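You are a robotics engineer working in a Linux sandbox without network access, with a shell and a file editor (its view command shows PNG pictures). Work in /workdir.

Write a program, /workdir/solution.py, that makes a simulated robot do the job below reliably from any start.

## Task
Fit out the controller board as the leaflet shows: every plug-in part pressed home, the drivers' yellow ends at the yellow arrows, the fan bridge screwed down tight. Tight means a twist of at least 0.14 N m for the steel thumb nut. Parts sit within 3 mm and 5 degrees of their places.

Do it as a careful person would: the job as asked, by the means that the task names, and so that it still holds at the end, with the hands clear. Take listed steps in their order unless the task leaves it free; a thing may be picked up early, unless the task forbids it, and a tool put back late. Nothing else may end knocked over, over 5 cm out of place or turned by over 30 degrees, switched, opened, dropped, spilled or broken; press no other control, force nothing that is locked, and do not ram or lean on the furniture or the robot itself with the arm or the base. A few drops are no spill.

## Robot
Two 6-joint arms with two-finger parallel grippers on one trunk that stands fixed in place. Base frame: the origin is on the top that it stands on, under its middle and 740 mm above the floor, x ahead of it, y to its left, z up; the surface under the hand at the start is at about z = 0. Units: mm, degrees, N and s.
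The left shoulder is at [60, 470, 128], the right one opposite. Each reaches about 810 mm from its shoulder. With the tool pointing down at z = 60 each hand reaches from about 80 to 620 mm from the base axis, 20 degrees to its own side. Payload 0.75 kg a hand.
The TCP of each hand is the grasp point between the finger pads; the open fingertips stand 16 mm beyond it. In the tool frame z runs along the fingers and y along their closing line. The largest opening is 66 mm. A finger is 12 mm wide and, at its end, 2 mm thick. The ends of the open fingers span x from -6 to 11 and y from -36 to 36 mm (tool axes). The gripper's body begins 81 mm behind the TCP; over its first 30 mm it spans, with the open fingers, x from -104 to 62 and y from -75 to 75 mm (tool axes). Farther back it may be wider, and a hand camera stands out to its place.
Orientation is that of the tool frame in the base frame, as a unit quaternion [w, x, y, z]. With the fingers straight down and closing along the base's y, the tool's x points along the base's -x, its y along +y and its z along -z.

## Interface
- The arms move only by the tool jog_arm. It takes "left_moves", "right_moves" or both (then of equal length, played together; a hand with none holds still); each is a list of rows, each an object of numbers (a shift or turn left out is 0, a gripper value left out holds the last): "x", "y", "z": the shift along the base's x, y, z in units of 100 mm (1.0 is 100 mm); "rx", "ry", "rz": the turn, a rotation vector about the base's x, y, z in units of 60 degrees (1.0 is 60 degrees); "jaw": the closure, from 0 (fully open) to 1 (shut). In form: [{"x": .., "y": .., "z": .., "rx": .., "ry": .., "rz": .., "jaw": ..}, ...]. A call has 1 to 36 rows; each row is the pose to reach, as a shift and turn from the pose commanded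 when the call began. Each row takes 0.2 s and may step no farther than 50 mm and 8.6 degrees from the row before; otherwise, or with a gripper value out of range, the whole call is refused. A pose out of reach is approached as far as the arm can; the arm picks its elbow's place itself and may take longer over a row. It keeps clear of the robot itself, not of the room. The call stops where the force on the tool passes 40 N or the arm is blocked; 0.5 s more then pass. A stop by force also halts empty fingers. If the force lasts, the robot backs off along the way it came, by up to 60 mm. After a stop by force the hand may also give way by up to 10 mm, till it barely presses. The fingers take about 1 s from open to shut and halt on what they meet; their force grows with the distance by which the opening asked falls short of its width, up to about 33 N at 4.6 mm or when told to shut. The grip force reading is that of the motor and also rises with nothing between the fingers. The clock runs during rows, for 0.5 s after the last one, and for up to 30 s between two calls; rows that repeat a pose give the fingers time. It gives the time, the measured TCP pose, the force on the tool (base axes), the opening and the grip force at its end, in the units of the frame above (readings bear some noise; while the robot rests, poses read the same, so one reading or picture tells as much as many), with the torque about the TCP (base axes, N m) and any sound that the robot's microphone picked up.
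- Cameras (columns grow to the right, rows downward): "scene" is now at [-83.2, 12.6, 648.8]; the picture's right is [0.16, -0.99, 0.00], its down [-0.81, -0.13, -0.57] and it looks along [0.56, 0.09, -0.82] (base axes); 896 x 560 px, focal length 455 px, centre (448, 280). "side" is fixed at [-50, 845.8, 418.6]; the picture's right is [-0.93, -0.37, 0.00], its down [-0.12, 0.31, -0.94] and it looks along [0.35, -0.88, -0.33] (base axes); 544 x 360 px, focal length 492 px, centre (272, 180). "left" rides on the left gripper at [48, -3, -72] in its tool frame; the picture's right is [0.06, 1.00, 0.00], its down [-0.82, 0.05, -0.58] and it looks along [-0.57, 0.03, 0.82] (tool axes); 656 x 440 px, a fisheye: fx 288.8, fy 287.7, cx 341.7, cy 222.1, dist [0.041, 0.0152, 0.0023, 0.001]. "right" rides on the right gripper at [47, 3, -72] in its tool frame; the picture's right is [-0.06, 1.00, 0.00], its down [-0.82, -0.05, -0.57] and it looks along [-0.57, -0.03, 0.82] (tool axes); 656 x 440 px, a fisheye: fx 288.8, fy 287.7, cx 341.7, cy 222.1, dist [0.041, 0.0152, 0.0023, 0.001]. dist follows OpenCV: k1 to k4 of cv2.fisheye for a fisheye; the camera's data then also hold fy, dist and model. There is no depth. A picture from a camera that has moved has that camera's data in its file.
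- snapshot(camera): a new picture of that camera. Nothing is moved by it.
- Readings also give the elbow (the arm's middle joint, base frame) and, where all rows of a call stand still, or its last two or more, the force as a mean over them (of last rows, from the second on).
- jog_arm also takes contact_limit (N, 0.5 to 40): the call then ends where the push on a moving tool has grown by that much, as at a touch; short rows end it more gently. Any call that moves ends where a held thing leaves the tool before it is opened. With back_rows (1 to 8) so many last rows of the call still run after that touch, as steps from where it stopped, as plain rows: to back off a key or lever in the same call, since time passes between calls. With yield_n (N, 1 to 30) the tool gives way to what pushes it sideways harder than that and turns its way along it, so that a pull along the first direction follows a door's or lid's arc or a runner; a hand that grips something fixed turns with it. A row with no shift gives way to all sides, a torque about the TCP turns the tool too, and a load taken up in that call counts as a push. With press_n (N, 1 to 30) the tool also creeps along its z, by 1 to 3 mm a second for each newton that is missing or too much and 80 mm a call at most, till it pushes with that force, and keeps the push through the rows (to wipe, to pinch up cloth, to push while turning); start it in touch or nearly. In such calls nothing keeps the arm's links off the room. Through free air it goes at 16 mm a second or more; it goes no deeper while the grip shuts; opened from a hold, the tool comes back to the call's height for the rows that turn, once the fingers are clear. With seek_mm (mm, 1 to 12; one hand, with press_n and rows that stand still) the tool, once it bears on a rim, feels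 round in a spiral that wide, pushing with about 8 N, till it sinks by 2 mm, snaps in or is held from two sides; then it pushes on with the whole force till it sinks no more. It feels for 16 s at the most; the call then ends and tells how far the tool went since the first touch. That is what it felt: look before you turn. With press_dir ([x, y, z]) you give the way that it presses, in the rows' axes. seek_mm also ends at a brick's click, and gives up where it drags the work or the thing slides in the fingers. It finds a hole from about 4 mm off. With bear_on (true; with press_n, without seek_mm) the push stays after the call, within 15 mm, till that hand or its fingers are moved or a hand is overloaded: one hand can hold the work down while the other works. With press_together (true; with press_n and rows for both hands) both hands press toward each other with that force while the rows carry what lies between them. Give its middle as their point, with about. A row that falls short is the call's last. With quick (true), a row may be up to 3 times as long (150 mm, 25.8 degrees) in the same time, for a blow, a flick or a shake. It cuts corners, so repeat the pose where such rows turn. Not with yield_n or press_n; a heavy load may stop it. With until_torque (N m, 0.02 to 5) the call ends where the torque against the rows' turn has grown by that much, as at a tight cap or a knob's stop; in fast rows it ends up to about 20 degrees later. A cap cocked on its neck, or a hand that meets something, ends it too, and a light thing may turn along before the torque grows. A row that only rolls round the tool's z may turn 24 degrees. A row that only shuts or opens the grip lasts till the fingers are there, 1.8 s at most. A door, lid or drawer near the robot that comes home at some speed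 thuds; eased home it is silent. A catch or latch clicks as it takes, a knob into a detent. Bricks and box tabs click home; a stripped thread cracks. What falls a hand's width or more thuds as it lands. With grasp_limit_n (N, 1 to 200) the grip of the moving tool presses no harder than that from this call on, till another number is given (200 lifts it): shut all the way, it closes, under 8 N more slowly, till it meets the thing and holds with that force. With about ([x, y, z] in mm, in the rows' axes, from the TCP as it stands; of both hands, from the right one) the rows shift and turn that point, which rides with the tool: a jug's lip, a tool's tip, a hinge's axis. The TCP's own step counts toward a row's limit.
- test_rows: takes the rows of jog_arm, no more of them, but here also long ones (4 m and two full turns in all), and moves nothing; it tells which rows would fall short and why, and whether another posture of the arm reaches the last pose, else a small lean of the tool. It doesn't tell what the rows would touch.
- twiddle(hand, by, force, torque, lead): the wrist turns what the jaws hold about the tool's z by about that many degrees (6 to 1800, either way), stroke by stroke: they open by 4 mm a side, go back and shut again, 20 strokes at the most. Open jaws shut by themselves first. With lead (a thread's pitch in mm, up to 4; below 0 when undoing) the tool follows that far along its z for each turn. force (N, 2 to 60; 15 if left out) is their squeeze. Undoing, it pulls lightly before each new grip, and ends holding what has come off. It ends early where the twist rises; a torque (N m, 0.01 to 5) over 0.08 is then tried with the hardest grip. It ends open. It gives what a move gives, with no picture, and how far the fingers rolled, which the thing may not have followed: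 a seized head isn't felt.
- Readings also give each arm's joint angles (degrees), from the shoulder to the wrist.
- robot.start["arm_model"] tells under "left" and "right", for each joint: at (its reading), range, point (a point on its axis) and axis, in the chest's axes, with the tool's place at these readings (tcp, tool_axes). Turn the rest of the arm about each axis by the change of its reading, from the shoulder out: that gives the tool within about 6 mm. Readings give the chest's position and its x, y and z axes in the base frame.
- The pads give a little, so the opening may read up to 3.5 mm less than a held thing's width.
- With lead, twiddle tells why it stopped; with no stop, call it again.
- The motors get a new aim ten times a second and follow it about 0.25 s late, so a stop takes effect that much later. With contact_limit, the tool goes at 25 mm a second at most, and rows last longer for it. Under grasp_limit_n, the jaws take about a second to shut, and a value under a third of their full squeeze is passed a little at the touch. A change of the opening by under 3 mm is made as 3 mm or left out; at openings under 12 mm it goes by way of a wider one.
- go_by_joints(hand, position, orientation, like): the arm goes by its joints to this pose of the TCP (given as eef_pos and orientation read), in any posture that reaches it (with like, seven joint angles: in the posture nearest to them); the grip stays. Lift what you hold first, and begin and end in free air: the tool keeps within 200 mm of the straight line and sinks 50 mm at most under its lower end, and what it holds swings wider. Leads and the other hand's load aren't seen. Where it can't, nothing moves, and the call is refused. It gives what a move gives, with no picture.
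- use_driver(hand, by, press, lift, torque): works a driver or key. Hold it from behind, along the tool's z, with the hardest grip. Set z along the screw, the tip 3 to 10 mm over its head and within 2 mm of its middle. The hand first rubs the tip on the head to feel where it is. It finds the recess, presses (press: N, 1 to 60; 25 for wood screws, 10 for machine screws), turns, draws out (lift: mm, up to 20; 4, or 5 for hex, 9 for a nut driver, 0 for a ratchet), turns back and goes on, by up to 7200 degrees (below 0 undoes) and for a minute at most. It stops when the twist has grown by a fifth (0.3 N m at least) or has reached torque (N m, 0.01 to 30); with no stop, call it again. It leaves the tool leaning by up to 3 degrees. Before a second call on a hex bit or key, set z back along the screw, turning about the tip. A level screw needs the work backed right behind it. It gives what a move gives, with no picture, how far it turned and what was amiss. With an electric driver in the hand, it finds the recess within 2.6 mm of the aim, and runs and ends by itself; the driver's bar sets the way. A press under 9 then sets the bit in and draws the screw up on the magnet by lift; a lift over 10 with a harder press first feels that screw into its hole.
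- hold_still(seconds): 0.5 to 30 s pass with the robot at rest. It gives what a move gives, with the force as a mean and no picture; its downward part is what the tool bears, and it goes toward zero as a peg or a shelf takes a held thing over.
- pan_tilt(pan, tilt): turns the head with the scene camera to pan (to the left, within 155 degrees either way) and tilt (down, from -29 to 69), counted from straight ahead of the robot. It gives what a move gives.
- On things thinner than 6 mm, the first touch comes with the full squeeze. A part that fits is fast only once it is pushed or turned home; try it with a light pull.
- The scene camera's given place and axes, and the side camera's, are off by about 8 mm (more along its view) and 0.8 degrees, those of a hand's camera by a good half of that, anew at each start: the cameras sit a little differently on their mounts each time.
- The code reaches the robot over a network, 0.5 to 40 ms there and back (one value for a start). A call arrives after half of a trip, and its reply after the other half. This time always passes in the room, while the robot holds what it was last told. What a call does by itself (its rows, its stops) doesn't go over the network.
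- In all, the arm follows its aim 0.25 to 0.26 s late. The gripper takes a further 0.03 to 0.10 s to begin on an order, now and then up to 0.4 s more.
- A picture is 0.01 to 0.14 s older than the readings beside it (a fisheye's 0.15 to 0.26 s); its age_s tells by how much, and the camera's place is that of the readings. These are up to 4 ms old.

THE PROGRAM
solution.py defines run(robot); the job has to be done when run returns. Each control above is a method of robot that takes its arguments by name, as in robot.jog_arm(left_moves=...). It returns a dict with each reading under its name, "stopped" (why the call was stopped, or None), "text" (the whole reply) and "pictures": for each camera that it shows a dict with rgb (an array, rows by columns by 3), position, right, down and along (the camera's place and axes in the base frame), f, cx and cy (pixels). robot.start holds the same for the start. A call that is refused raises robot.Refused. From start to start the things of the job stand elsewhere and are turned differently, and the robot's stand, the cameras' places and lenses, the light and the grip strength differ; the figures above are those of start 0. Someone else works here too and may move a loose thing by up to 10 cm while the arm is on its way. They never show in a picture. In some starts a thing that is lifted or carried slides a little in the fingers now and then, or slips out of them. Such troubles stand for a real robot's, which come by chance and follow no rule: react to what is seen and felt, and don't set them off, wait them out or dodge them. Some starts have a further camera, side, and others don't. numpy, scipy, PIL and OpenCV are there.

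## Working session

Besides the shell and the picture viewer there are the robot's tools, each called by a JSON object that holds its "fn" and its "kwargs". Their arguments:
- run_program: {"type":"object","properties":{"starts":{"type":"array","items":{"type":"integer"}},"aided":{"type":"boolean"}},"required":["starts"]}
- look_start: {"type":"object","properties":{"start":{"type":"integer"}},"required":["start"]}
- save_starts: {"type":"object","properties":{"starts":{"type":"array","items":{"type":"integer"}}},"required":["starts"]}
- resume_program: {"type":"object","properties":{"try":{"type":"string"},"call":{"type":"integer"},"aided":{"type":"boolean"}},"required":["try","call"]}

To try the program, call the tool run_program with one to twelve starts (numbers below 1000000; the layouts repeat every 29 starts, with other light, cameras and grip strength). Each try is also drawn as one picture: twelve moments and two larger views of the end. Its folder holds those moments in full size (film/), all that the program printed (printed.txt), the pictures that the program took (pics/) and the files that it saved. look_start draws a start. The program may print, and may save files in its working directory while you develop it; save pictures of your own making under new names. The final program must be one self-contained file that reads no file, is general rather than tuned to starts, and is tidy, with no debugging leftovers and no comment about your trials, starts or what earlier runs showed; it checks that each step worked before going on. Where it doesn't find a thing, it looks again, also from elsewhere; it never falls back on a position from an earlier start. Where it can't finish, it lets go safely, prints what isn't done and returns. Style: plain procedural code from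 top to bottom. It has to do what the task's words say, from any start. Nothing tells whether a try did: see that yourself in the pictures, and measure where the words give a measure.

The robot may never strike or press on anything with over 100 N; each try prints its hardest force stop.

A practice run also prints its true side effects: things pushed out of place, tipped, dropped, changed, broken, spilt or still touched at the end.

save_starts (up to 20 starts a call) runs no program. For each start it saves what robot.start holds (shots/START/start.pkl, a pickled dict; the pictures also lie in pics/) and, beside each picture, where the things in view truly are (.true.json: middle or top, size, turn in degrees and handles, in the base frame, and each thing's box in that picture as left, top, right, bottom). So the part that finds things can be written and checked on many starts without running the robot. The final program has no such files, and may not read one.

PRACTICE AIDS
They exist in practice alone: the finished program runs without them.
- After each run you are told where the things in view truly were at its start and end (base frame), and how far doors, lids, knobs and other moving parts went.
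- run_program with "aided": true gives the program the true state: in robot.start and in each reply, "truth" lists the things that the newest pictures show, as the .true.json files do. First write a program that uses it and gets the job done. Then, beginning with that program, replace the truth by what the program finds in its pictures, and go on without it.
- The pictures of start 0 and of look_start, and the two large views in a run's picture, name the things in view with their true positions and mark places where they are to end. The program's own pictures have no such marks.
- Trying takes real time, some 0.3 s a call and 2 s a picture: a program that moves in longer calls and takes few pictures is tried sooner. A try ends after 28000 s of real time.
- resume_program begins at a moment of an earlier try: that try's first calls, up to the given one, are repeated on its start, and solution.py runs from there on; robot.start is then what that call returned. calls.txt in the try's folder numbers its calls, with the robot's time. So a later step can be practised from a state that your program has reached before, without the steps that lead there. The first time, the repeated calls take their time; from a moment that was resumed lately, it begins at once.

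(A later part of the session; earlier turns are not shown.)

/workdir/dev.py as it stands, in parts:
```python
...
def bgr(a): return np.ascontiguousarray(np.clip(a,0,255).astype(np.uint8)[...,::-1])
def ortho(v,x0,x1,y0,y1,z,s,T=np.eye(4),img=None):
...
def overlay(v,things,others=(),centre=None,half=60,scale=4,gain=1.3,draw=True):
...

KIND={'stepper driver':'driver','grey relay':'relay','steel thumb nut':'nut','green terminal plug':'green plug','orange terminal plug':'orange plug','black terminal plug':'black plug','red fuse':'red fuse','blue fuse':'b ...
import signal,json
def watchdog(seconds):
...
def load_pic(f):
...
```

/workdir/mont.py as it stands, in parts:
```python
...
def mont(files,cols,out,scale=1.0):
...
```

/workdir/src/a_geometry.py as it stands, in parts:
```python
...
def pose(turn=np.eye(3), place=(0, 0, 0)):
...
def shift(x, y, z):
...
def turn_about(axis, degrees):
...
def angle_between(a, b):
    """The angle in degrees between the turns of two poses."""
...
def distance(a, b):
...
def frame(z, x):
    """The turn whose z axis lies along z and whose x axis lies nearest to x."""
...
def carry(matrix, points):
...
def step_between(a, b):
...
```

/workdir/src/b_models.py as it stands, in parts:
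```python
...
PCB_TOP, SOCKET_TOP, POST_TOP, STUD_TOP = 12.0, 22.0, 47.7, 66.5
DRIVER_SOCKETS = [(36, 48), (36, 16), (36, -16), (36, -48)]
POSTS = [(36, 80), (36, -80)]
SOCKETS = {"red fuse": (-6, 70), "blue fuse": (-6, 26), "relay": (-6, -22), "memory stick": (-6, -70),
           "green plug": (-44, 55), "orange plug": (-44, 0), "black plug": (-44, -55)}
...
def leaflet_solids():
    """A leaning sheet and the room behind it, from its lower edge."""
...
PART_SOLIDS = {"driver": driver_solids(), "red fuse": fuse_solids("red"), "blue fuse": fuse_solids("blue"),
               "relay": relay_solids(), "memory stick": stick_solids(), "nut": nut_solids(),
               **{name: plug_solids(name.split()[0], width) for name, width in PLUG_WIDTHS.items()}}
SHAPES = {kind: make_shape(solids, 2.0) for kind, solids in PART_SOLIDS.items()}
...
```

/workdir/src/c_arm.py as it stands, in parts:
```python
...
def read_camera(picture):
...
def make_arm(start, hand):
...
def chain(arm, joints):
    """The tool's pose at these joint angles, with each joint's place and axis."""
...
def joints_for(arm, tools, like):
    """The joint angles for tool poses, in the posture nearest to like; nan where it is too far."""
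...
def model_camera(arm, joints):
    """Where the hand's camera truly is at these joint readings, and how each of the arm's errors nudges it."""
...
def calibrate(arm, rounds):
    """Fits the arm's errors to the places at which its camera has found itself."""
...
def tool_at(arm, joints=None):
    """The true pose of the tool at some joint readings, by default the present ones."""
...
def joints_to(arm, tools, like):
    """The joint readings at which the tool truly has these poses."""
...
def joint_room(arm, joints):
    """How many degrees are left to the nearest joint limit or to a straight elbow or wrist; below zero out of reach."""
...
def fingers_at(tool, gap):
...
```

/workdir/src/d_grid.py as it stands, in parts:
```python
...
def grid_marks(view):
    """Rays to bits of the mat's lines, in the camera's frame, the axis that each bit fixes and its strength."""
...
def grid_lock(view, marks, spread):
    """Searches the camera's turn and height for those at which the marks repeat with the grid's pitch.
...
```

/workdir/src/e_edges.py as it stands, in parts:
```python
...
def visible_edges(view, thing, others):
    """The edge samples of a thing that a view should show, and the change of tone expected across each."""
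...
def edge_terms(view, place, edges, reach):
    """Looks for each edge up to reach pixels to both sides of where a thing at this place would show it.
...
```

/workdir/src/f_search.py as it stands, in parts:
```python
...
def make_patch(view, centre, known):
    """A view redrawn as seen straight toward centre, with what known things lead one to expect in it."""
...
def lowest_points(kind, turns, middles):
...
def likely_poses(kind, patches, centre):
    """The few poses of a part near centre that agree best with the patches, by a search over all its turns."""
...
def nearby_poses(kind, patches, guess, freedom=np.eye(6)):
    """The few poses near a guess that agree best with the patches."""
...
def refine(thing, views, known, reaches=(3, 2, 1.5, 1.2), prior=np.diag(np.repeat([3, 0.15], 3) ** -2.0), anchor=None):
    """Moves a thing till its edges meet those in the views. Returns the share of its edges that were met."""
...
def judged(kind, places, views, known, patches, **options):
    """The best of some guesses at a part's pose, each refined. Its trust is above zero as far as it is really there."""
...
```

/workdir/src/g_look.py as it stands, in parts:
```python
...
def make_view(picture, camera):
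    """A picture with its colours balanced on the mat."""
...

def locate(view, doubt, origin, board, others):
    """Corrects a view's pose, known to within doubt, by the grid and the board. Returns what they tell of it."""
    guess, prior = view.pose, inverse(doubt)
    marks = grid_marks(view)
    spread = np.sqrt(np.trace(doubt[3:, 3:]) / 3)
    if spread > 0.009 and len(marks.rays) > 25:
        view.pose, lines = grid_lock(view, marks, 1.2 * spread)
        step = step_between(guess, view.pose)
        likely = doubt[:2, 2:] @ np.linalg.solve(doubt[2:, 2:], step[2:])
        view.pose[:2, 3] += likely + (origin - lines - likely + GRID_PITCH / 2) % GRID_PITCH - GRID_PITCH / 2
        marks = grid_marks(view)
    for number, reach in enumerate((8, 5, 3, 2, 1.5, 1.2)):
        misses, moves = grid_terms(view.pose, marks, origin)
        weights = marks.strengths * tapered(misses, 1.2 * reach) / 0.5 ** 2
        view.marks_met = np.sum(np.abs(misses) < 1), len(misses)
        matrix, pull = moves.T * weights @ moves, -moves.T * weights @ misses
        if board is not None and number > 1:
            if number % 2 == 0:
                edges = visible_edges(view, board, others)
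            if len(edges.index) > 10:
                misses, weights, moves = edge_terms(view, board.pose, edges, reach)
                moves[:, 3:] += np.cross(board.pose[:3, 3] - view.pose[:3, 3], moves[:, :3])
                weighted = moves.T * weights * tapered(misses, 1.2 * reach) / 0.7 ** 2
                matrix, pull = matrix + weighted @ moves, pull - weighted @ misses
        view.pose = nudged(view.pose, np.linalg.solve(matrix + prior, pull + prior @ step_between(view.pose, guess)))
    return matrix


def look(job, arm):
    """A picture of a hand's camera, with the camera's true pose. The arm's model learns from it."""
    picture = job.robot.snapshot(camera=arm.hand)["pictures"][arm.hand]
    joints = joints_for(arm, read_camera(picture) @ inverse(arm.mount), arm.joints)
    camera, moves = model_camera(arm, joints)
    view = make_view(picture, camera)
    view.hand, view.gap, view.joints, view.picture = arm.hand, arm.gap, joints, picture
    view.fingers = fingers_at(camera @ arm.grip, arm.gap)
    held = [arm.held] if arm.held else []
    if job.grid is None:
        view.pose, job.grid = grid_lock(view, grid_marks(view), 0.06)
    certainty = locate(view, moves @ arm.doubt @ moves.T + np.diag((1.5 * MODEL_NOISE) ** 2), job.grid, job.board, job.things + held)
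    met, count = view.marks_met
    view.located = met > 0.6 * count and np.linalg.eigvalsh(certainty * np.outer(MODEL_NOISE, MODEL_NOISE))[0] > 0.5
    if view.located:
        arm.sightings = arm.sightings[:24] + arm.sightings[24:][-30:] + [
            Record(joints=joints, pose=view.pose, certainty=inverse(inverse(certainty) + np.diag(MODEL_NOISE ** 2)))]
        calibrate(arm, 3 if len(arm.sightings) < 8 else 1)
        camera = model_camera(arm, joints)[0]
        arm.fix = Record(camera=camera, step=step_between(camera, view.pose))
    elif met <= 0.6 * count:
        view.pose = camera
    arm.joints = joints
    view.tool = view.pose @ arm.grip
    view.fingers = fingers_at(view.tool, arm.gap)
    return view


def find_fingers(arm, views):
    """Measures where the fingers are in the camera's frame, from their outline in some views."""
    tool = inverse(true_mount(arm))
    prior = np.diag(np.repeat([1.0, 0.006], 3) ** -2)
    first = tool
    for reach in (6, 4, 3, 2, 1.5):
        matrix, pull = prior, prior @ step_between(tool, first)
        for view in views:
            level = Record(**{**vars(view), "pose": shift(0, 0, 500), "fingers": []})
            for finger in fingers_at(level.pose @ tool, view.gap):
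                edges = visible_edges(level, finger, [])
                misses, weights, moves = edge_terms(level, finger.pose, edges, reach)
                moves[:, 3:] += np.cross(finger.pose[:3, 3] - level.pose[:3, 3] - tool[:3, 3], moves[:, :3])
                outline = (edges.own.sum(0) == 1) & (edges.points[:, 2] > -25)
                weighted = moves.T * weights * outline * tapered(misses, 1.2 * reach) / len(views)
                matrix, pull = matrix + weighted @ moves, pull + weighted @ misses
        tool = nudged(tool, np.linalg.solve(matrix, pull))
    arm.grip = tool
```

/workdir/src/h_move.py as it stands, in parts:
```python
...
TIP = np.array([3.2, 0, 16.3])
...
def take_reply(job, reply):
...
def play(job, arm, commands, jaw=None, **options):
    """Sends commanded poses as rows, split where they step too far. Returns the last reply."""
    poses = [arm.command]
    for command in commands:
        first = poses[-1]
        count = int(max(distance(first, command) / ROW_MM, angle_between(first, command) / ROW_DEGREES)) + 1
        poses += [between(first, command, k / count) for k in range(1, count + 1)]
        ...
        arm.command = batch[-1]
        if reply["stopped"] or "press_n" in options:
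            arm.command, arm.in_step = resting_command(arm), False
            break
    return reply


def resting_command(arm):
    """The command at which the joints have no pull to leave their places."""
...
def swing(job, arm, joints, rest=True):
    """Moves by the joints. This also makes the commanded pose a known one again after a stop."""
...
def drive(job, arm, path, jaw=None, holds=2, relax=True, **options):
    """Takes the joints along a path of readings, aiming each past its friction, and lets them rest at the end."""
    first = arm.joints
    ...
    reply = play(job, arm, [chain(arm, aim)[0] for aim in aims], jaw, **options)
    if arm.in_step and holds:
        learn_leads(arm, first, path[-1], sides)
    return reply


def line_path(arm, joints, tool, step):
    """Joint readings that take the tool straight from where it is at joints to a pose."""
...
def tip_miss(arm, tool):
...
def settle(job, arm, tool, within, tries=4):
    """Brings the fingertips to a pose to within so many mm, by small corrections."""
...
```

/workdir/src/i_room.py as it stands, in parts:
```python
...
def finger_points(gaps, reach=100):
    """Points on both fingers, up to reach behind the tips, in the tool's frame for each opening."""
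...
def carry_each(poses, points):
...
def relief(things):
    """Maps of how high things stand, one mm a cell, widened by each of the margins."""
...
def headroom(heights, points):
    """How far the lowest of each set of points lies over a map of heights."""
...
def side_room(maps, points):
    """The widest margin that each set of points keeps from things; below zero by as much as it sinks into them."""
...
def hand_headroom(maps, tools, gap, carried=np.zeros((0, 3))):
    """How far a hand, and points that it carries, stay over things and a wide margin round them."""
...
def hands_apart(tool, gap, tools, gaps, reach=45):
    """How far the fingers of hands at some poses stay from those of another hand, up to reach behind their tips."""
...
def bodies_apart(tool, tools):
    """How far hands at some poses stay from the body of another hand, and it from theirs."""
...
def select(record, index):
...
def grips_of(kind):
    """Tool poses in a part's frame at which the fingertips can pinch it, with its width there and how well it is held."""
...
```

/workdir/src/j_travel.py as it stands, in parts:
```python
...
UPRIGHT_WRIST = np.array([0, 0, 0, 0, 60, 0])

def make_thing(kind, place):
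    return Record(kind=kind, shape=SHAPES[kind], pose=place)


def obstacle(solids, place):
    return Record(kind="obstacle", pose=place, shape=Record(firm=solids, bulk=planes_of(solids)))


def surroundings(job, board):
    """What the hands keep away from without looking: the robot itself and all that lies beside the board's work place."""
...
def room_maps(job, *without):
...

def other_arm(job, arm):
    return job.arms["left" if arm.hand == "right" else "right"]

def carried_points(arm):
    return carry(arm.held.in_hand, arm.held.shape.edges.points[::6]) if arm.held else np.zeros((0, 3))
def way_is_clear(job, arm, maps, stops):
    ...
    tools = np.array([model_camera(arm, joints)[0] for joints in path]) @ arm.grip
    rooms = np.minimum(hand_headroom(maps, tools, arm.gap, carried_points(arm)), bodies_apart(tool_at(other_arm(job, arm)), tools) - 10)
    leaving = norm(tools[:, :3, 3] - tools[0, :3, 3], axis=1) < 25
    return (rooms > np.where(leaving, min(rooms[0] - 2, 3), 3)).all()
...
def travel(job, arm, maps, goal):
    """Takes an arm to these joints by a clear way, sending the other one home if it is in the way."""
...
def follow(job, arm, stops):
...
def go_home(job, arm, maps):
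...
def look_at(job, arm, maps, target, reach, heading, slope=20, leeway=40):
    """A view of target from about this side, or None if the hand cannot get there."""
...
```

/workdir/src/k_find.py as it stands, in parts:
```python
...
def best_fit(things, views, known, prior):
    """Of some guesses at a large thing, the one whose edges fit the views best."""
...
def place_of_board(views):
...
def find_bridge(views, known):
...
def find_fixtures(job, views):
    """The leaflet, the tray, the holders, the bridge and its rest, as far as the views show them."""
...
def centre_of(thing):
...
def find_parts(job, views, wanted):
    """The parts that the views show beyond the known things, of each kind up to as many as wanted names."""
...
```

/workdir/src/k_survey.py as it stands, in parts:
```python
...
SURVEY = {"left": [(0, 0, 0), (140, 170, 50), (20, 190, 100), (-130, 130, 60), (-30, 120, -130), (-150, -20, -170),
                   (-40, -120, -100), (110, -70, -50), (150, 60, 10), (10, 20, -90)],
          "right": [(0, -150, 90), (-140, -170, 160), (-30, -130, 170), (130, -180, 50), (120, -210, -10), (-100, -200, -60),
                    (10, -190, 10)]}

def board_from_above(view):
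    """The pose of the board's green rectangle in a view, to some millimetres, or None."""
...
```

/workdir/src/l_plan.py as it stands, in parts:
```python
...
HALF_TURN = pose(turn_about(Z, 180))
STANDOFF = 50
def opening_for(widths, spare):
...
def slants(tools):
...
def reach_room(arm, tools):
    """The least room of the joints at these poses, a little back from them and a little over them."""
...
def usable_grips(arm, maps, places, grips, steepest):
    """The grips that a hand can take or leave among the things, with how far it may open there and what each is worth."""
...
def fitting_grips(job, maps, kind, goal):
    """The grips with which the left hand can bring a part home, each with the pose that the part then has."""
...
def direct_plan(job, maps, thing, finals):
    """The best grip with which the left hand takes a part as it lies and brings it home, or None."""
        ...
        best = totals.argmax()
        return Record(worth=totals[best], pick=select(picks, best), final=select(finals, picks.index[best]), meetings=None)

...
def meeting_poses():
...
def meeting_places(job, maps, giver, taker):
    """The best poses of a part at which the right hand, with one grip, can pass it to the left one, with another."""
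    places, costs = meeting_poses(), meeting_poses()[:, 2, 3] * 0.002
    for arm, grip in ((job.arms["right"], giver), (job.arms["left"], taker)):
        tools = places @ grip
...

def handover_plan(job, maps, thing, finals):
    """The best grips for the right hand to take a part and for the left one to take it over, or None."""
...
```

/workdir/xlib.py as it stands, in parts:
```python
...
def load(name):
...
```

```bash
cd /workdir && python - <<'EOF'
s=open('src/g_look.py').read()
a=s.index('def look(job'); b=s.index('def find_fingers')
s=s[:a]+'''def look(job, arm):
    """A picture of a hand's camera, with the camera's true pose. The arm's model learns from it."""
    picture = job.robot.snapshot(camera=arm.hand)["pictures"][arm.hand]
    arm.joints = joints_for(arm, read_camera(picture) @ inverse(arm.mount), arm.joints)
    camera, moves = model_camera(arm, arm.joints)
    view = make_view(picture, camera)
    view.hand, view.gap, view.joints, view.picture = arm.hand, arm.gap, arm.joints, picture  # dev
    view.fingers = fingers_at(camera @ arm.grip, arm.gap)
    if job.grid is None:
        view.pose, job.grid = grid_lock(view, grid_marks(view), 0.06)
    doubt = moves @ arm.doubt @ moves.T + np.diag((1.5 * MODEL_NOISE) ** 2)
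    certainty = locate(view, doubt, job.grid, job.board, job.things + in_hands(job, arm))
    met, count = view.marks_met
    view.located = met > 0.6 * count and np.linalg.eigvalsh(certainty * np.outer(MODEL_NOISE, MODEL_NOISE))[0] > 0.5
    if met <= 0.6 * count:
        view.pose = tool_at(arm) @ inverse(arm.grip)
    if view.located:
        sighting = Record(joints=arm.joints, pose=view.pose, certainty=inverse(inverse(certainty) + np.diag(MODEL_NOISE ** 2)))
        arm.sightings = arm.sightings[:20] + arm.sightings[20:][-30:] + [sighting]
        calibrate(arm, 3 if len(arm.sightings) < 8 else 1)
        camera = model_camera(arm, arm.joints)[0]
    arm.fix = Record(camera=camera, step=step_between(camera, view.pose))
    view.tool = view.pose @ arm.grip
    view.fingers = fingers_at(view.tool, arm.gap)
    return view


def other_arm(job, arm):
    return job.arms["left" if arm.hand == "right" else "right"]


def in_hands(job, arm):
    """The other hand's fingers and what either hand holds, where they now are."""
    other = other_arm(job, arm)
    held = [make_thing(one.held.kind, tool_at(one) @ one.held.in_hand) for one in (arm, other) if one.held]
    return fingers_at(tool_at(other), other.gap) + held


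'''+s[b:]
s=s.replace('''        marks = grid_marks(view)
    for number''','''        if board is not None:
            view.pose = max((shift(x, y, 0) @ view.pose for x in (0, -GRID_PITCH, GRID_PITCH) for y in (0, -GRID_PITCH, GRID_PITCH)),
                            key=lambda camera: edges_met(Record(**{**vars(view), "pose": camera}), board))
        marks = grid_marks(view)
    for number''')
s=s.replace('''def locate(view''','''def edges_met(view, thing):
    edges = visible_edges(view, thing, [])
    return np.mean(edge_terms(view, thing.pose, edges, 2)[1]) if len(edges.index) > 30 else 0


def locate(view''')
open('src/g_look.py','w').write(s)

s=open('src/j_travel.py').read()
a=s.index('def other_arm'); b=s.index('def carried_points'); s=s[:a]+s[b:]
a=s.index('def make_thing'); b=s.index('def obstacle'); s=s[:a]+s[b:]
s=s.replace('''    rooms = np.minimum(hand_headroom(maps, tools, arm.gap, carried_points(arm)), bodies_apart(tool_at(other_arm(job, arm)), tools) - 10)
''','''    other = other_arm(job, arm)
    rooms = np.minimum(hand_headroom(maps, tools, arm.gap, carried_points(arm)), bodies_apart(tool_at(other), tools) - 10)
    near = norm(tools[:, :3, 3] - tool_at(other)[:3, 3], axis=1) < 160
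    if near.any():
        rooms[near] = np.minimum(rooms[near], hands_apart(tool_at(other), other.gap, tools[near], np.full(near.sum(), arm.gap), 100) - 14)
''')
open('src/j_travel.py','w').write(s)
s=open('src/b_models.py').read()
s+='''

def make_thing(kind, place):
    return Record(kind=kind, shape=SHAPES[kind], pose=place)
'''
open('src/b_models.py','w').write(s)

s=open('src/h_move.py').read()
s=s.replace('''        if reply["stopped"] or "press_n" in options:
            arm.command, arm.in_step = resting_command(arm), False
            break
    return reply
''','''        if reply["stopped"] or "press_n" in options:
            log(job, "stop", arm.hand, reply["stopped"], reply[arm.hand + "_contact_force"])  # dev
            swing(job, arm, arm.joints, rest=False)
            return reply
    return reply
''')
s=s.replace("    if arm.in_step and holds:\n","    if arm.in_step and holds and not reply[\"stopped\"]:\n")
s+='''

def glide(job, arm, tool, step=12, **options):
    """Takes the tool along a straight line, so many mm a row."""
    return drive(job, arm, line_path(arm, arm.joints, tool, step), **options)


def set_jaws(job, arm, opening):
    return play(job, arm, [arm.command], 1 - opening / FULL_GAP)
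'''
open('src/h_move.py','w').write(s)

s=open('src/k_survey.py').read()
a=s.index('def board_from_above')
s=s[:a]+'''def glance(job):
    """The board's place as the head's camera shows it. The arms are lifted aside first."""
    for arm in job.arms.values():
        follow(job, arm, [arm.home])
    take_reply(job, job.robot.pan_tilt(pan=22, tilt=58))
    take_reply(job, job.robot.hold_still(seconds=0.5))
    picture = job.robot.snapshot(camera="scene")["pictures"]["scene"]
    return place_of_board([make_view(picture, read_camera(picture))])


def survey(job, arm, place, turn):
    """Views of the mat from high above, each turned by so many degrees from its usual heading."""
    maps = relief([*job.surroundings, obstacle([box((-300, 230), (-320, 400), (0, 70), "mat")], place),
                   obstacle(leaflet_solids(), place @ shift(185, 0, 0))])
    views = [look_at(job, arm, maps, carry(place, (x, y, 0)), 230, heading + turn) for x, y, heading in SURVEY[arm.hand]]
    go_home(job, arm, maps)
    return [view for view in views if view and view.marks_met[0] > 0.6 * view.marks_met[1]]


def first_survey(job):
    """Calibrates both arms and finds the board. Returns the views."""
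    place, views = glance(job), []
    job.surroundings = surroundings(job, place)
    for arm in job.arms.values():
        own = survey(job, arm, place, 0)
        find_fingers(arm, own[-5:])
        views += own
        job.board = best_fit([make_thing("board", place_of_board(views))], views, [], ON_THE_MAT)
    job.surroundings = surroundings(job, job.board.pose)
    return views


def take_stock(job, views):
    """Makes the list of things anew: the fitted parts, and the fixtures and loose parts that the views show."""
    job.things = job.fitted + find_fixtures(job, views)
    wanted = [kind for kind, _ in job.tasks]
    for thing in job.fitted:
        wanted.remove(thing.kind)
    job.things += find_parts(job, views, wanted)
    log(job, "stock", [(thing.kind, round(getattr(thing, "trust", 0), 2), check(job, thing)) for thing in job.things if thing.kind in PART_SOLIDS])  # dev
'''
open('src/k_survey.py','w').write(s)

s=open('src/l_plan.py').read()
a=s.index('def handover_plan')
s=s[:a]+'''def takers_for(giver, width, finals):
    """The final grips that leave room for the fingers of another grip, each worth less the nearer it comes to them."""
    finals = select(finals, finals.tools[:, :3, 2] @ giver[:3, 2] < 0.3)
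    if len(finals.worths):
        apart = np.minimum(*(hands_apart(giver, width, finals.tools, gaps) for gaps in (finals.widths, opening_for(finals.widths, 6))))
        finals.worths = finals.worths - 0.2 * np.maximum(0, 3.5 - apart)
        finals = select(finals, np.argsort(-finals.worths + 9 * (apart < 0.8))[:np.sum(apart >= 0.8)])
    return finals


def distinct(grips, count):
    return select(grips, np.sort(np.unique(grips.tools.round(1), axis=0, return_index=True)[1])[:count])


def handover_plan(job, maps, thing, finals):
    """The best grip for the right hand to take a part with, so that the left one can take it over; or None."""
    picks = usable_grips(job.arms["right"], maps, thing.pose, grips_of(thing.kind), 50)
    finals, pairs = distinct(finals, 160), []
    for index in range(min(len(picks.worths), 500)):
        pick, leading = select(picks, index), max((pair[0] for pair in pairs), default=-9)
        takers = takers_for(pick.tools, pick.widths, select(finals, pick.worths + finals.worths > leading - 0.03))
        if len(takers.worths):
            pairs.append((pick.worths + takers.worths[0], pick, takers.tools[0]))
    for worth, pick, taker in sorted(pairs, key=lambda pair: -pair[0])[:12]:
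        if len(meeting_places(job, maps, pick.tools, taker)):
            return Record(worth=worth - 0.35, arm=job.arms["right"], pick=pick, aside=False)


def moving_plan(job, maps, thing):
    """The best grip of either hand for carrying a part to a free spot, or None."""
    plans = []
    for arm in job.arms.values():
        picks = usable_grips(arm, maps, thing.pose, grips_of(thing.kind), 55)
        if len(picks.worths):
            plans.append(Record(worth=picks.worths[0], arm=arm, pick=select(picks, 0), aside=True))
    return max(plans, key=lambda plan: plan.worth, default=None)


def resting_places(job, arm, maps):
    """Poses in which the part in a hand can be laid on a free spot that both hands reach, the best first."""
    held, spots = arm.held, np.array([(x, y, 0) for x in range(100, 380, 12) for y in range(-80, 130, 12)], float)
    taken = (maps[0] > 0.5).astype(np.uint8)
    room = cv2.distanceTransform(1 - taken, cv2.DIST_L2, 5)[tuple((spots[:, :2] - MAP_CORNER).astype(int).T)]
    far = np.max([norm(spots - one.shoulder * [1, 1, 0], axis=1) for one in job.arms.values()], 0)
    costs = 0.04 * np.maximum(0, 42 - room) + 0.012 * np.maximum(0, far - 510) + 0.02 * np.maximum(0, 150 - norm(spots, axis=1))
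    order = np.argsort(costs + 9 * (room < held.shape.radius + 4))[:12]
    flats = FLAT_TURNS if held.kind in ("driver", "nut") else FLAT_TURNS[4:5] if held.kind == "bridge" else FLAT_TURNS[:4]
    turns = np.array([turn_about(Z, yaw) @ flat for flat in flats for yaw in range(0, 360, 30)])
    lifts = -lowest_points(held.kind, turns, np.zeros((len(turns), 3)))
    places = np.array([pose(turn, spot + lift * Z - turn @ held.shape.middle) for spot in spots[order] for turn, lift in zip(turns, lifts)])
    tools = places @ inverse(held.in_hand)
    sunk = np.maximum(0, 0.5 - carry_each(tools, finger_points(held.width + 8, 50))[..., 2].min(1))
    costs = np.repeat(costs[order], len(turns)) + 0.004 * slants(tools) + 0.3 * sunk + 0.02 * np.maximum(0, 20 - reach_room(arm, tools)) \\
        + 0.1 * np.tile(lifts, len(order)) / held.shape.radius - 0.6 * (places[:, 2, 2] > 0.9)
    places[:, 2, 3] += sunk
    tools[:, 2, 3] += sunk
    fit = (reach_room(arm, tools) > 2) & (sunk < 5) & (headroom(maps[2], carry_each(tools, BODY_SKIN)) > 6)
    fit &= headroom(maps[2], carry_each(tools, finger_points(held.width + 10)[::3])) > -0.5
    return places[fit][np.argsort(costs[fit])[:5]]
'''
s=s.replace("pick=select(picks, best), final=select(finals, picks.index[best]), meetings=None)",'arm=job.arms["left"], pick=select(picks, best), aside=False)')
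s=s.replace('''    places, costs = meeting_poses(), meeting_poses()[:, 2, 3] * 0.002
''','''    if bodies_apart(giver, taker[None])[0] < 20:
        return []
    places, costs = meeting_poses(), meeting_poses()[:, 2, 3] * 0.002
''')
open('src/l_plan.py','w').write(s)
EOF
cat > src/m_act.py <<'EOF'


# ---------------------------------------------------------------- looking closely, taking up and laying down

def known_but(job, thing=None):
    return [job.board] + [other for other in job.things if other is not thing]


def forget(job, thing):
    job.things = [other for other in job.things if other is not thing]


def close_views(job, point, turns=(-100, 0, 100), reach=135, slope=22, arm=None):
    """Views of a point from several sides, by the nearer hand."""
    arm, maps, views = arm or job.arms["left" if point[1] > 45 else "right"], room_maps(job), []
    outward = np.degrees(np.arctan2(point[1] - arm.shoulder[1], point[0] - arm.shoulder[0]))
    for turn in turns:
        for further in (0, 40, 95):
            view = look_at(job, arm, maps, point, reach + further, outward + turn, slope)
            if view:
                views.append(view)
                break
    return views


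def inspect(job, thing):
    """Measures a thing's pose in close views. Returns it, or None if it is not there."""
    centre, known = centre_of(thing), known_but(job, thing)
    views = close_views(job, centre, reach=190 if thing.kind == "bridge" else 135)
    forget(job, thing)
    if len(views) < 2:
        return None
    if thing.kind == "bridge":
        found = best_fit([make_thing("bridge", thing.pose), find_bridge(views, known)], views, known, FREE)
        found.trust = found.met - 0.3
    else:
        patches = [make_patch(view, centre, known) for view in views]
        found = judged(thing.kind, [thing.pose, *likely_poses(thing.kind, patches, centre)], views, known, patches)
    log(job, "inspect", thing.kind, "trust %.2f met %.2f" % (found.trust, found.met), check(job, found), shots=(views, found, known))  # dev
    if found.trust < 0.05:
        return None
    job.things.append(found)
    return found


def in_tool_axes(tool, diagonal):
    axes = np.kron(np.eye(2), tool[:3, :3])
    return axes @ np.diag(diagonal) @ axes.T


def sight_held(job, arm):
    """Measures how the part in a hand lies between its fingers. Returns whether it is there."""
    held = arm.held
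    if not held.width - 4 < arm.gap < held.width + 1.5 or arm.gap < 1:
        log(job, "gap wrong", arm.gap, held.width)  # dev
        return False
    view, known = look(job, arm), known_but(job) + fingers_at(tool_at(other_arm(job, arm)), other_arm(job, arm).gap)
    guess, anchor = view.tool @ held.in_hand, view.tool @ held.gripped
    prior = in_tool_axes(view.tool, np.array([2, 0.3, 1.5, 0.02, 0.25, 0.02]) ** -2)
    if held.kind == "bridge":
        found = make_thing("bridge", guess)
        found.met = refine(found, [view], known, (10, 7, 5, 3, 2, 1.5, 1.2), prior, anchor)
    else:
        patches = [make_patch(view, carry(guess, held.shape.middle), known)]
        guesses = [guess, *nearby_poses(held.kind, patches, guess, in_tool_axes(view.tool, [1, 0, 1, 0, 1, 0]))]
        found = judged(held.kind, guesses, [view], known, patches, prior=prior, anchor=anchor)
    held.in_hand = inverse(view.tool) @ found.pose
    log(job, "held", arm.hand, "met %.2f gap %.1f" % (found.met, arm.gap), "moved", deg(step_between(held.gripped, held.in_hand)), "fix", deg(arm.fix.step), shots=([view], found, known))  # dev
    return found.met > 0.2


def hover(job, arm, maps, tool, way):
    """Travels to a pose that lies off tool along way, as near as is clear of things."""
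    for back in (STANDOFF * 0.6, STANDOFF, STANDOFF * 1.5, STANDOFF * 2):
        start = shift(*(back * way)) @ tool
        joints = joints_to(arm, start, UPRIGHT_WRIST)
        if joint_room(arm, joints) > 0 and hand_headroom(maps, start, arm.gap, carried_points(arm)) > 6 and travel(job, arm, maps, joints):
            return True
    log(job, "no way to hover", arm.hand)  # dev
    return False


def withdraw(job, arm, way):
    """Moves the tool straight along way till it is clear of things."""
    tool, maps = tool_at(arm), room_maps(job)
    ends = [shift(*(back * way)) @ tool for back in (30, 45, 60, 80)]
    ends = [end for end in ends if joint_room(arm, joints_to(arm, end, arm.joints)) > -12]
    clear = [end for end in ends if hand_headroom(maps, end, arm.gap, carried_points(arm)) > 5]
    if ends:
        glide(job, arm, (clear + ends[-1:])[0], 8, holds=0)


def reach_for(job, arm, thing, grip, known, spread):
    """Closes in on a thing from a little way off, following it in the hand's pictures, and grips it. Returns whether it holds."""
    prior, anchor = np.diag(np.repeat(spread, 3) ** -2.0), thing.pose
    for back in (11, 0):
        view = look(job, arm)
        thing.met = refine(thing, [view], known, prior=prior, anchor=anchor)
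        log(job, "reach", arm.hand, back, "met %.2f" % thing.met, deg(step_between(anchor, thing.pose)), "fix", deg(arm.fix.step), shots=([view], thing, known))  # dev
        if thing.met < 0.2:
            return False
        tool = thing.pose @ grip.tools @ shift(0, 0, -back)
        if back:
            glide(job, arm, tool, 8, jaw=1 - grip.openings / FULL_GAP)
            settle(job, arm, tool, 0.6, 2)
        elif not glide(job, arm, tool, 3, contact_limit=8)["stopped"]:
            settle(job, arm, tool, 0.6, 2)
    log(job, "at grip", tool[:3, :3].T @ tip_miss(arm, tool), "gap", arm.gap, "F", job.reply[arm.hand + "_contact_force"])  # dev
    if norm(tip_miss(arm, tool)) > 3:
        return False
    set_jaws(job, arm, 0)
    gripped = inverse(tool_at(arm)) @ thing.pose
    gripped[:3, :3] = frame(grip.tools[2, :3] * 0 + inverse(grip.tools)[:3, 2], inverse(grip.tools)[:3, 0])
    gripped[1, 3] = inverse(grip.tools)[1, 3]
    log(job, "shut", arm.gap, "of", grip.widths)  # dev
    if not grip.widths - 4 < arm.gap < grip.widths + 1.5 or arm.gap < 1:
        set_jaws(job, arm, grip.openings)
        return False
    arm.held = Record(kind=thing.kind, shape=thing.shape, width=grip.widths, in_hand=gripped, gripped=gripped)
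    return True


def take_up(job, arm, thing, grip):
    """Lifts a thing with this grip. Returns whether the hand has it."""
    tool = thing.pose @ grip.tools
    if not hover(job, arm, room_maps(job), tool, -tool[:3, 2]):
        return False
    if not reach_for(job, arm, thing, grip, known_but(job, thing), (0.6, 0.015)):
        leave(job, arm)
        return False
    forget(job, thing)
    withdraw(job, arm, Z)
    return True


def leave(job, arm):
    """Draws the empty hand back and opens it."""
    arm.held = None
    withdraw(job, arm, -tool_at(arm)[:3, 2])
    set_jaws(job, arm, FULL_GAP)


def let_go(job, arm, spare=8):
    """Opens the hand. What it held is noted where it is left."""
    thing = make_thing(arm.held.kind, tool_at(arm) @ arm.held.in_hand)
    set_jaws(job, arm, opening_for(arm.held.width, spare))
    job.things.append(thing)
    leave(job, arm)
    return thing


def lay_down(job, arm):
    """Lays what a hand holds on a free spot of the mat."""
    maps = room_maps(job)
    for place in resting_places(job, arm, maps):
        if hover(job, arm, maps, place @ inverse(arm.held.in_hand), Z):
            tool = place @ inverse(arm.held.in_hand)
            glide(job, arm, shift(0, 0, 6) @ tool, 8)
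            glide(job, arm, tool, 2, contact_limit=5)
            log(job, "lay down", place[:3, 3], "up", place[2, :3], "slant %.0f" % slants(tool), tip_miss(arm, tool))  # dev
            return let_go(job, arm)
    log(job, "nowhere to lay down")  # dev


def hand_over(job, finals):
    """Passes the part in the right hand to the left one. Returns whether the left one has it."""
    left, right, maps = job.arms["left"], job.arms["right"], room_maps(job)
    if np.abs(left.joints - left.home).max() > 5 and tool_at(left)[1, 3] < 250:
        go_home(job, left, maps)
    for _ in range(2):
        giver = inverse(right.held.in_hand)
        takers = takers_for(giver, right.held.width, distinct(finals, 300))
        options = ((select(takers, index), place) for index in range(min(len(takers.worths), 8))
                   for place in meeting_places(job, maps, giver, takers.tools[index]))
        grip = next((grip for grip, place in options if travel(job, right, maps, joints_to(right, place @ giver, UPRIGHT_WRIST))), None)
        if grip is None or not sight_held(job, right):
            return False
        if norm(step_between(giver, inverse(right.held.in_hand)) * np.repeat([1, 10], 3)) < 1.2:
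            break
    grip.openings = opening_for(grip.widths, 6)
    part = make_thing(right.held.kind, tool_at(right) @ right.held.in_hand)
    log(job, "meeting", part.pose[:3, 3], "q", right.joints.round(), "slants", slants(tool_at(right)).round(), slants(part.pose @ grip.tools).round(), "worth %.2f hold %.2f" % (grip.worths, grip.holds))  # dev
    set_jaws(job, left, 30)
    if not travel(job, left, maps, joints_to(left, part.pose @ grip.tools @ shift(0, 0, -STANDOFF), UPRIGHT_WRIST)):
        return False
    if not reach_for(job, left, part, grip, known_but(job) + fingers_at(tool_at(right), right.gap), (1.5, 0.012)):
        leave(job, left)
        return False
    set_jaws(job, right, opening_for(right.held.width, 8))
    right.held = None
    glide(job, right, tool_at(right) @ shift(0, 0, -STANDOFF), 8, holds=0)
    go_home(job, right, maps)
    set_jaws(job, right, FULL_GAP)
    return True
EOF
sed -i 's/gripped\[:3, :3\] = frame(grip.tools\[2, :3\] \* 0 + inverse(grip.tools)\[:3, 2\], inverse(grip.tools)\[:3, 0\])/gripped[:3, :3] = grip.tools[:3, :3].T/' src/m_act.py
cat > src/n_fit.py <<'EOF'


# ---------------------------------------------------------------- putting parts home

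JOINT_STIFFNESS = np.array([65, 400, 340, 15, 55, 15])


def push(job, arm, tool, force, rows=8):
    """Takes the tool to a pose, aiming each joint on by what it takes to press straight down with this force there."""
    first, goal = arm.joints, joints_to(arm, tool, arm.joints)
    at, points, axes = chain(arm, goal)
    torques = np.cross(axes, carry(at, TIP) - points) @ (-force * Z) / 1000
    sides = np.sign(torques) * (np.abs(torques) > 0.2)
    aim = goal + arm.leads[:, 0] + sides * arm.leads[:, 1] + np.degrees(torques / JOINT_STIFFNESS)
    start = first + arm.leads[:, 0]
    return play(job, arm, [chain(arm, start + (aim - start) * min(1, k / rows))[0] for k in range(1, rows + 4)])


def nearest_goal(job, goals):
    """Of equivalent poses for the part in the left hand, the one that the hand reaches best."""
    arm = job.arms["left"]
    tools = np.array(goals) @ inverse(arm.held.in_hand)
    return goals[np.argmax(np.minimum(reach_room(arm, tools), 40) + 3 * side_room(room_maps(job), carry_each(tools, finger_points(arm.held.width + 4))))]


def line_up(job, arm, goal, heights):
    """Brings the held part down to each height over its goal in turn, checking it in the hand's picture."""
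    for height in heights:
        if not sight_held(job, arm):
            return False
        tool = shift(0, 0, height) @ goal @ inverse(arm.held.in_hand)
        if distance(tool, tool_at(arm)) > 3:
            glide(job, arm, tool, 8)
        settle(job, arm, tool, 0.35 if height == heights[-1] else 1, 4)
        log(job, "lined", height, tip_miss(arm, tool), "%.1f deg" % angle_between(tool_at(arm), tool))  # dev
    return True


def part_miss(arm, goal):
    return (tool_at(arm) @ arm.held.in_hand)[:3, 3] - goal[:3, 3]


def plug_in(job, goals):
    arm, goal = job.arms["left"], nearest_goal(job, goals)
    pins = -arm.held.shape.corners[:, 2].min()
    if not hover(job, arm, room_maps(job), goal @ inverse(arm.held.in_hand), Z) or not line_up(job, arm, goal, (pins + 3, pins + 2)):
        return None
    tool = goal @ inverse(arm.held.in_hand)
    checkpoint(job, "lined " + arm.held.kind, goal=goal)  # dev
    glide(job, arm, tool, 1.5, contact_limit=7)
    log(job, "down", part_miss(arm, goal), "F", job.reply["left_contact_force"], sounds(job))  # dev
    if part_miss(arm, goal)[2] > pins - 1.8:
        reply = play(job, arm, [arm.command] * 10, press_n=10, seek_mm=3, press_dir=[0, 0, -1])
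        log(job, "seek", part_miss(arm, goal), reply["stopped"], sounds(job))  # dev
    for force in (10, 20, 30):
        push(job, arm, shift(0, 0, -part_miss(arm, goal)[2]) @ tool_at(arm), force)
        log(job, "push", force, part_miss(arm, goal), "F", job.reply["left_contact_force"], "gap", arm.gap, sounds(job))  # dev
    play(job, arm, [resting_command(arm)])
    log(job, "relaxed", part_miss(arm, goal), "F", job.reply["left_contact_force"])  # dev
    sight_held(job, arm)
    log(job, "seen", part_miss(arm, goal))  # dev
    thing = let_go(job, arm, 5)
    thing.pose = goal
    log(job, "left", check(job, thing, True))  # dev
    return thing
EOF
cat > src/o_run.py <<'EOF'


# ---------------------------------------------------------------- the job

def task_list(board):
    """The leaflet's steps in order: each part's kind and the poses that it may end in."""
    tasks = [("driver", [board @ shift(x, y, SOCKET_TOP)]) for x, y in DRIVER_SOCKETS]
    for kind in ("blue fuse", "red fuse", "relay", "memory stick", "green plug", "orange plug", "black plug"):
        goal = board @ shift(*SOCKETS[kind], SOCKET_TOP)
        tasks.append((kind, [goal, goal @ HALF_TURN] if kind in ("blue fuse", "red fuse", "relay") else [goal]))
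    bridge = board @ shift(POSTS[0][0], 0, POST_TOP)
    tasks.append(("bridge", [bridge, bridge @ HALF_TURN]))
    return tasks + [("nut", [board @ pose(turn_about(Z, turn), (x, y, POST_TOP + 6)) for turn in range(0, 360, 30)]) for x, y in POSTS]


def loose(job, kind):
    things = [thing for thing in job.things if thing.kind == kind and not any(thing is other for other in job.fitted)]
    return sorted(things, key=lambda thing: -thing.pose[2, 2] - getattr(thing, "trust", 1))


def fetch(job, kind, goals):
    """One step toward having a part of this kind in the left hand, held so that it can be put home."""
    left, right = job.arms["left"], job.arms["right"]
    if right.held:
        if not hand_over(job, fitting_grips(job, room_maps(job), kind, goals[0])):
            lay_down(job, right) if sight_held(job, right) else leave(job, right)
        return
    things = loose(job, kind)
    if not things:
        job.surveys += 1
        take_stock(job, [view for arm in job.arms.values() for view in survey(job, arm, job.board.pose, 25 * job.surveys % 90 - 40)])
        return
    thing = inspect(job, things[0])
    if thing is None:
        return
    maps = room_maps(job, thing)
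    finals = fitting_grips(job, maps, kind, goals[0])
    plan = direct_plan(job, maps, thing, finals)
    if (plan is None or plan.worth < 2) and kind != "bridge":
        plan = max(filter(None, [plan, handover_plan(job, maps, thing, finals)]), key=lambda plan: plan.worth, default=None)
    if plan is None or plan.worth < 1.1:
        plan = moving_plan(job, maps, thing) or plan
    if plan is None:
        log(job, "no plan")  # dev
        return
    log(job, "plan", plan.arm.hand, "aside" * plan.aside, "worth %.2f hold %.2f margin %.1f slant %.0f width %.1f" % (plan.worth, plan.pick.holds, plan.pick.margins, slants(plan.pick.at), plan.pick.widths))  # dev
    if take_up(job, plan.arm, thing, plan.pick):
        if not sight_held(job, plan.arm):
            leave(job, plan.arm)
        elif plan.aside:
            lay_down(job, plan.arm)


def do_task(job, kind, goals):
    left = job.arms["left"]
    for _ in range(8):
        if not left.held:
            fetch(job, kind, goals)
            continue
        thing = plug_in(job, goals)
        if thing:
            job.fitted.append(thing)
            return True
        lay_down(job, left) if sight_held(job, left) else leave(job, left)
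    return False


def begin(robot):
    job = Record(robot=robot, arms={hand: make_arm(robot.start, hand) for hand in ("left", "right")}, reply=robot.start,
                 grid=None, board=None, things=[], fitted=[], surveys=0)
    views = first_survey(job)
    job.tasks = task_list(job.board.pose)
    take_stock(job, views)
    return job
EOF
cat > xp.py <<'EOF'
"experiment helpers"
import dev
from dev import *
START=os.getcwd().split('start')[-1]
class Tap:
    "counts calls; keeps truth and sounds"
    def __init__(s,robot,n=0): s.r=robot; s.start=robot.start; s.Refused=robot.Refused; s.truth={}; s.n=n; s.sounds=[]; s.note(robot.start)
    def note(s,r):
        for name in {o['name'] for o in r.get('truth') or []}: 
            new=[o for o in r['truth'] if o['name']==name]
            s.truth[name]=new+[o for o in s.truth.get(name,[]) if all(norm(np.subtract(o['centre'],q['centre']))>12 for q in new)] if name in('stepper driver','steel thumb nut') else new
    def __getattr__(s,k):
        def f(**a):
            s.n+=1
            try: r=getattr(s.r,k)(**a)
            except s.Refused as e: open('log.txt','a').write('REFUSED %s %s\n'%(k,str(e)[:200])); raise
            s.note(r); s.last=r
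            s.sounds+=[l for l in txt(r) if 'click' in l or 'thud' in l or 'crack' in l or 'sound' in l or 'hear' in l]
            return r
        return f
def txt(r): return [l for l in r['text'].split('\n') if not (':' in l and l.split(':')[0] in r and 'sound' not in l) and 'allow a turn' not in l]
def sounds(job): s=job.robot.sounds; job.robot.sounds=[]; return s or ''
def deg(s): return np.round(s*[1,1,1,57.3,57.3,57.3],1)
COUNT=[0]
def log(job,*a,shots=None):
    tag=''
    if shots:
        views,t,known=shots; COUNT[0]+=1; tag='#%d'%COUNT[0]; os.makedirs('shots',exist_ok=True); ims=[]
        for v in views:
            c=centre_of(t); half=int(np.clip(1.25*t.shape.radius*290/norm(c-v.pose[:3,3]),25,300)); ims.append(cv2.resize(overlay(v,[t],known,c,half,max(1,200//half),1.15),(240,240),interpolation=cv2.INTER_AREA))
            cv2.putText(ims[-1],tag+' '+str(a[0]),(2,14),0,0.45,(0,255,255))
        cv2.imwrite('shots/%03d.jpg'%COUNT[0],np.hstack(ims))
        pickle.dump(([slim(v) for v in views],(t.kind,t.pose),[(k.kind,k.pose) for k in known if k.kind!='finger']),open('shots/%03d.pkl'%COUNT[0],'wb'))
    open('log.txt','a').write('%.0f/%d/%.0f '%(job.reply['t'],job.robot.n,time.process_time())+' '.join(map(str,a))+' '+tag+'\n')
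def check(job,t,fresh=False):
    if not job.robot.truth: return centre_of(t).round().tolist()
    if fresh: job.robot.snapshot(camera='left')
    off=np.r_[job.grid%50-25,0]; c=centre_of(t)-off
    T=[o for n,l in job.robot.truth.items() if KIND.get(n)==t.kind for o in l]
    if not T: return 'no truth'
    o=min(T,key=lambda o:norm(c-o['centre']))
    return 'true %s yaw %s tilt %s, off %s tilt %.0f'%(o['centre'],o.get('yaw'),o.get('tilt'),(c-o['centre']).round(1),np.degrees(np.arccos(np.clip(t.pose[2,2],-1,1)))) if fresh or norm(c-o['centre'])>1.6 else 'ok'
def checkpoint(job,name,**more):
    os.makedirs('ck',exist_ok=True); r=job.robot; job.robot=None; g=vars(job).pop('guesses',None)
    pickle.dump((job,more),open('ck/%d.pkl'%r.n,'wb')); job.robot=r; open('log.txt','a').write('CHECKPOINT %d %s\n'%(r.n,name))
def restore(robot,run,n):
    job,more=pickle.load(open(f'/workdir/runs/{run}/ck/{n}.pkl','rb')); job.robot=Tap(robot,n); return job,Record(**more)
def show(name,ims,cols=3,scale=1.0): mont(ims,cols,'/workdir/v/'+name+'.png',scale)
def slim(v):
    p=dict(v.picture); p['rgb']=cv2.imencode('.jpg',p['rgb'],[cv2.IMWRITE_JPEG_QUALITY,97,cv2.IMWRITE_JPEG_SAMPLING_FACTOR,cv2.IMWRITE_JPEG_SAMPLING_FACTOR_444])[1]
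    return Record(**{**{k:x for k,x in vars(v).items() if k not in('image','smooth','sharp','valid','fingers','opening')},'picture':p})
def fat(v):
    p=dict(v.picture)
    if p['rgb'].ndim<3: p['rgb']=cv2.imdecode(p['rgb'],1)
    w=make_view(p,v.pose); vars(w).update(vars(v)); w.fingers=fingers_at(v.tool,v.gap); return w
def load_job(st):
    D=pickle.load(open(f'/workdir/data/survey_{st}.pkl','rb')); off=np.r_[(D['grid'])%50-25,0]
    V=[fat(v) for v in D['left']+D['right']]
    F=[make_thing(k,p) for k,p in pickle.load(open(f'/workdir/data/fix_{st}.pkl','rb'))]
    job=Record(board=F[0],things=F[1:],arms=D['arms'],grid=D['grid']); job.surroundings=surroundings(job,job.board.pose)
    T=[(KIND[o['name']],np.array(o['centre'])+off,o) for o in D['truth'] if o['name'] in KIND]
    return job,V,T,D
KIND['fan bridge']='bridge'
for _k in ('log','check','deg','sounds','checkpoint'): setattr(dev,_k,globals()[_k])
EOF
cat > solution.py <<'EOF'
import sys; sys.path.insert(0,'/workdir')
from xp import *
def run(robot):
    watchdog(1500)
    job=begin(Tap(robot))
    for i in {'11':(0,9,5),'2':(0,7,6),'8':(7,4,8),'3':(1,10,4)}[START]:
        checkpoint(job,'task %d'%i)
        log(job,'=== task',job.tasks[i][0]); log(job,'done',do_task(job,*job.tasks[i]))
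EOF
cat > t26.py <<'EOF'
from xp import *
D=pickle.load(open('data/survey_0.pkl','rb')); p=D['start']['pictures']['scene']
for st in (4,6,0): 
    p=load_pic(f'runs/018_start{st}/pics/000_scene.png' if st else 'start0/pics/000_scene.png'); print(place_of_board([make_view(p,read_camera(p))])[:2])
job,V,T,D=load_job(0); L=[t for t in job.things if t.kind=='leaflet'][0]
T=L.pose@pose(frame([-260,0,152],[0,-1,0]))
ims=[bgr(ortho(V[i],-210,210,0,220,0,2.2,T=T)) for i in (8,7)]
show('a',ims,2)
EOF
timeout 100 python t26.py
```

```text
[[  1.   0.   0. 288.]
 [  0.   1.   0. 164.]]
[[  1.   0.   0. 290.]
 [  0.   1.   0. 168.]]
[[  1.   0.   0. 286.]
 [  0.   1.   0. 164.]]
```

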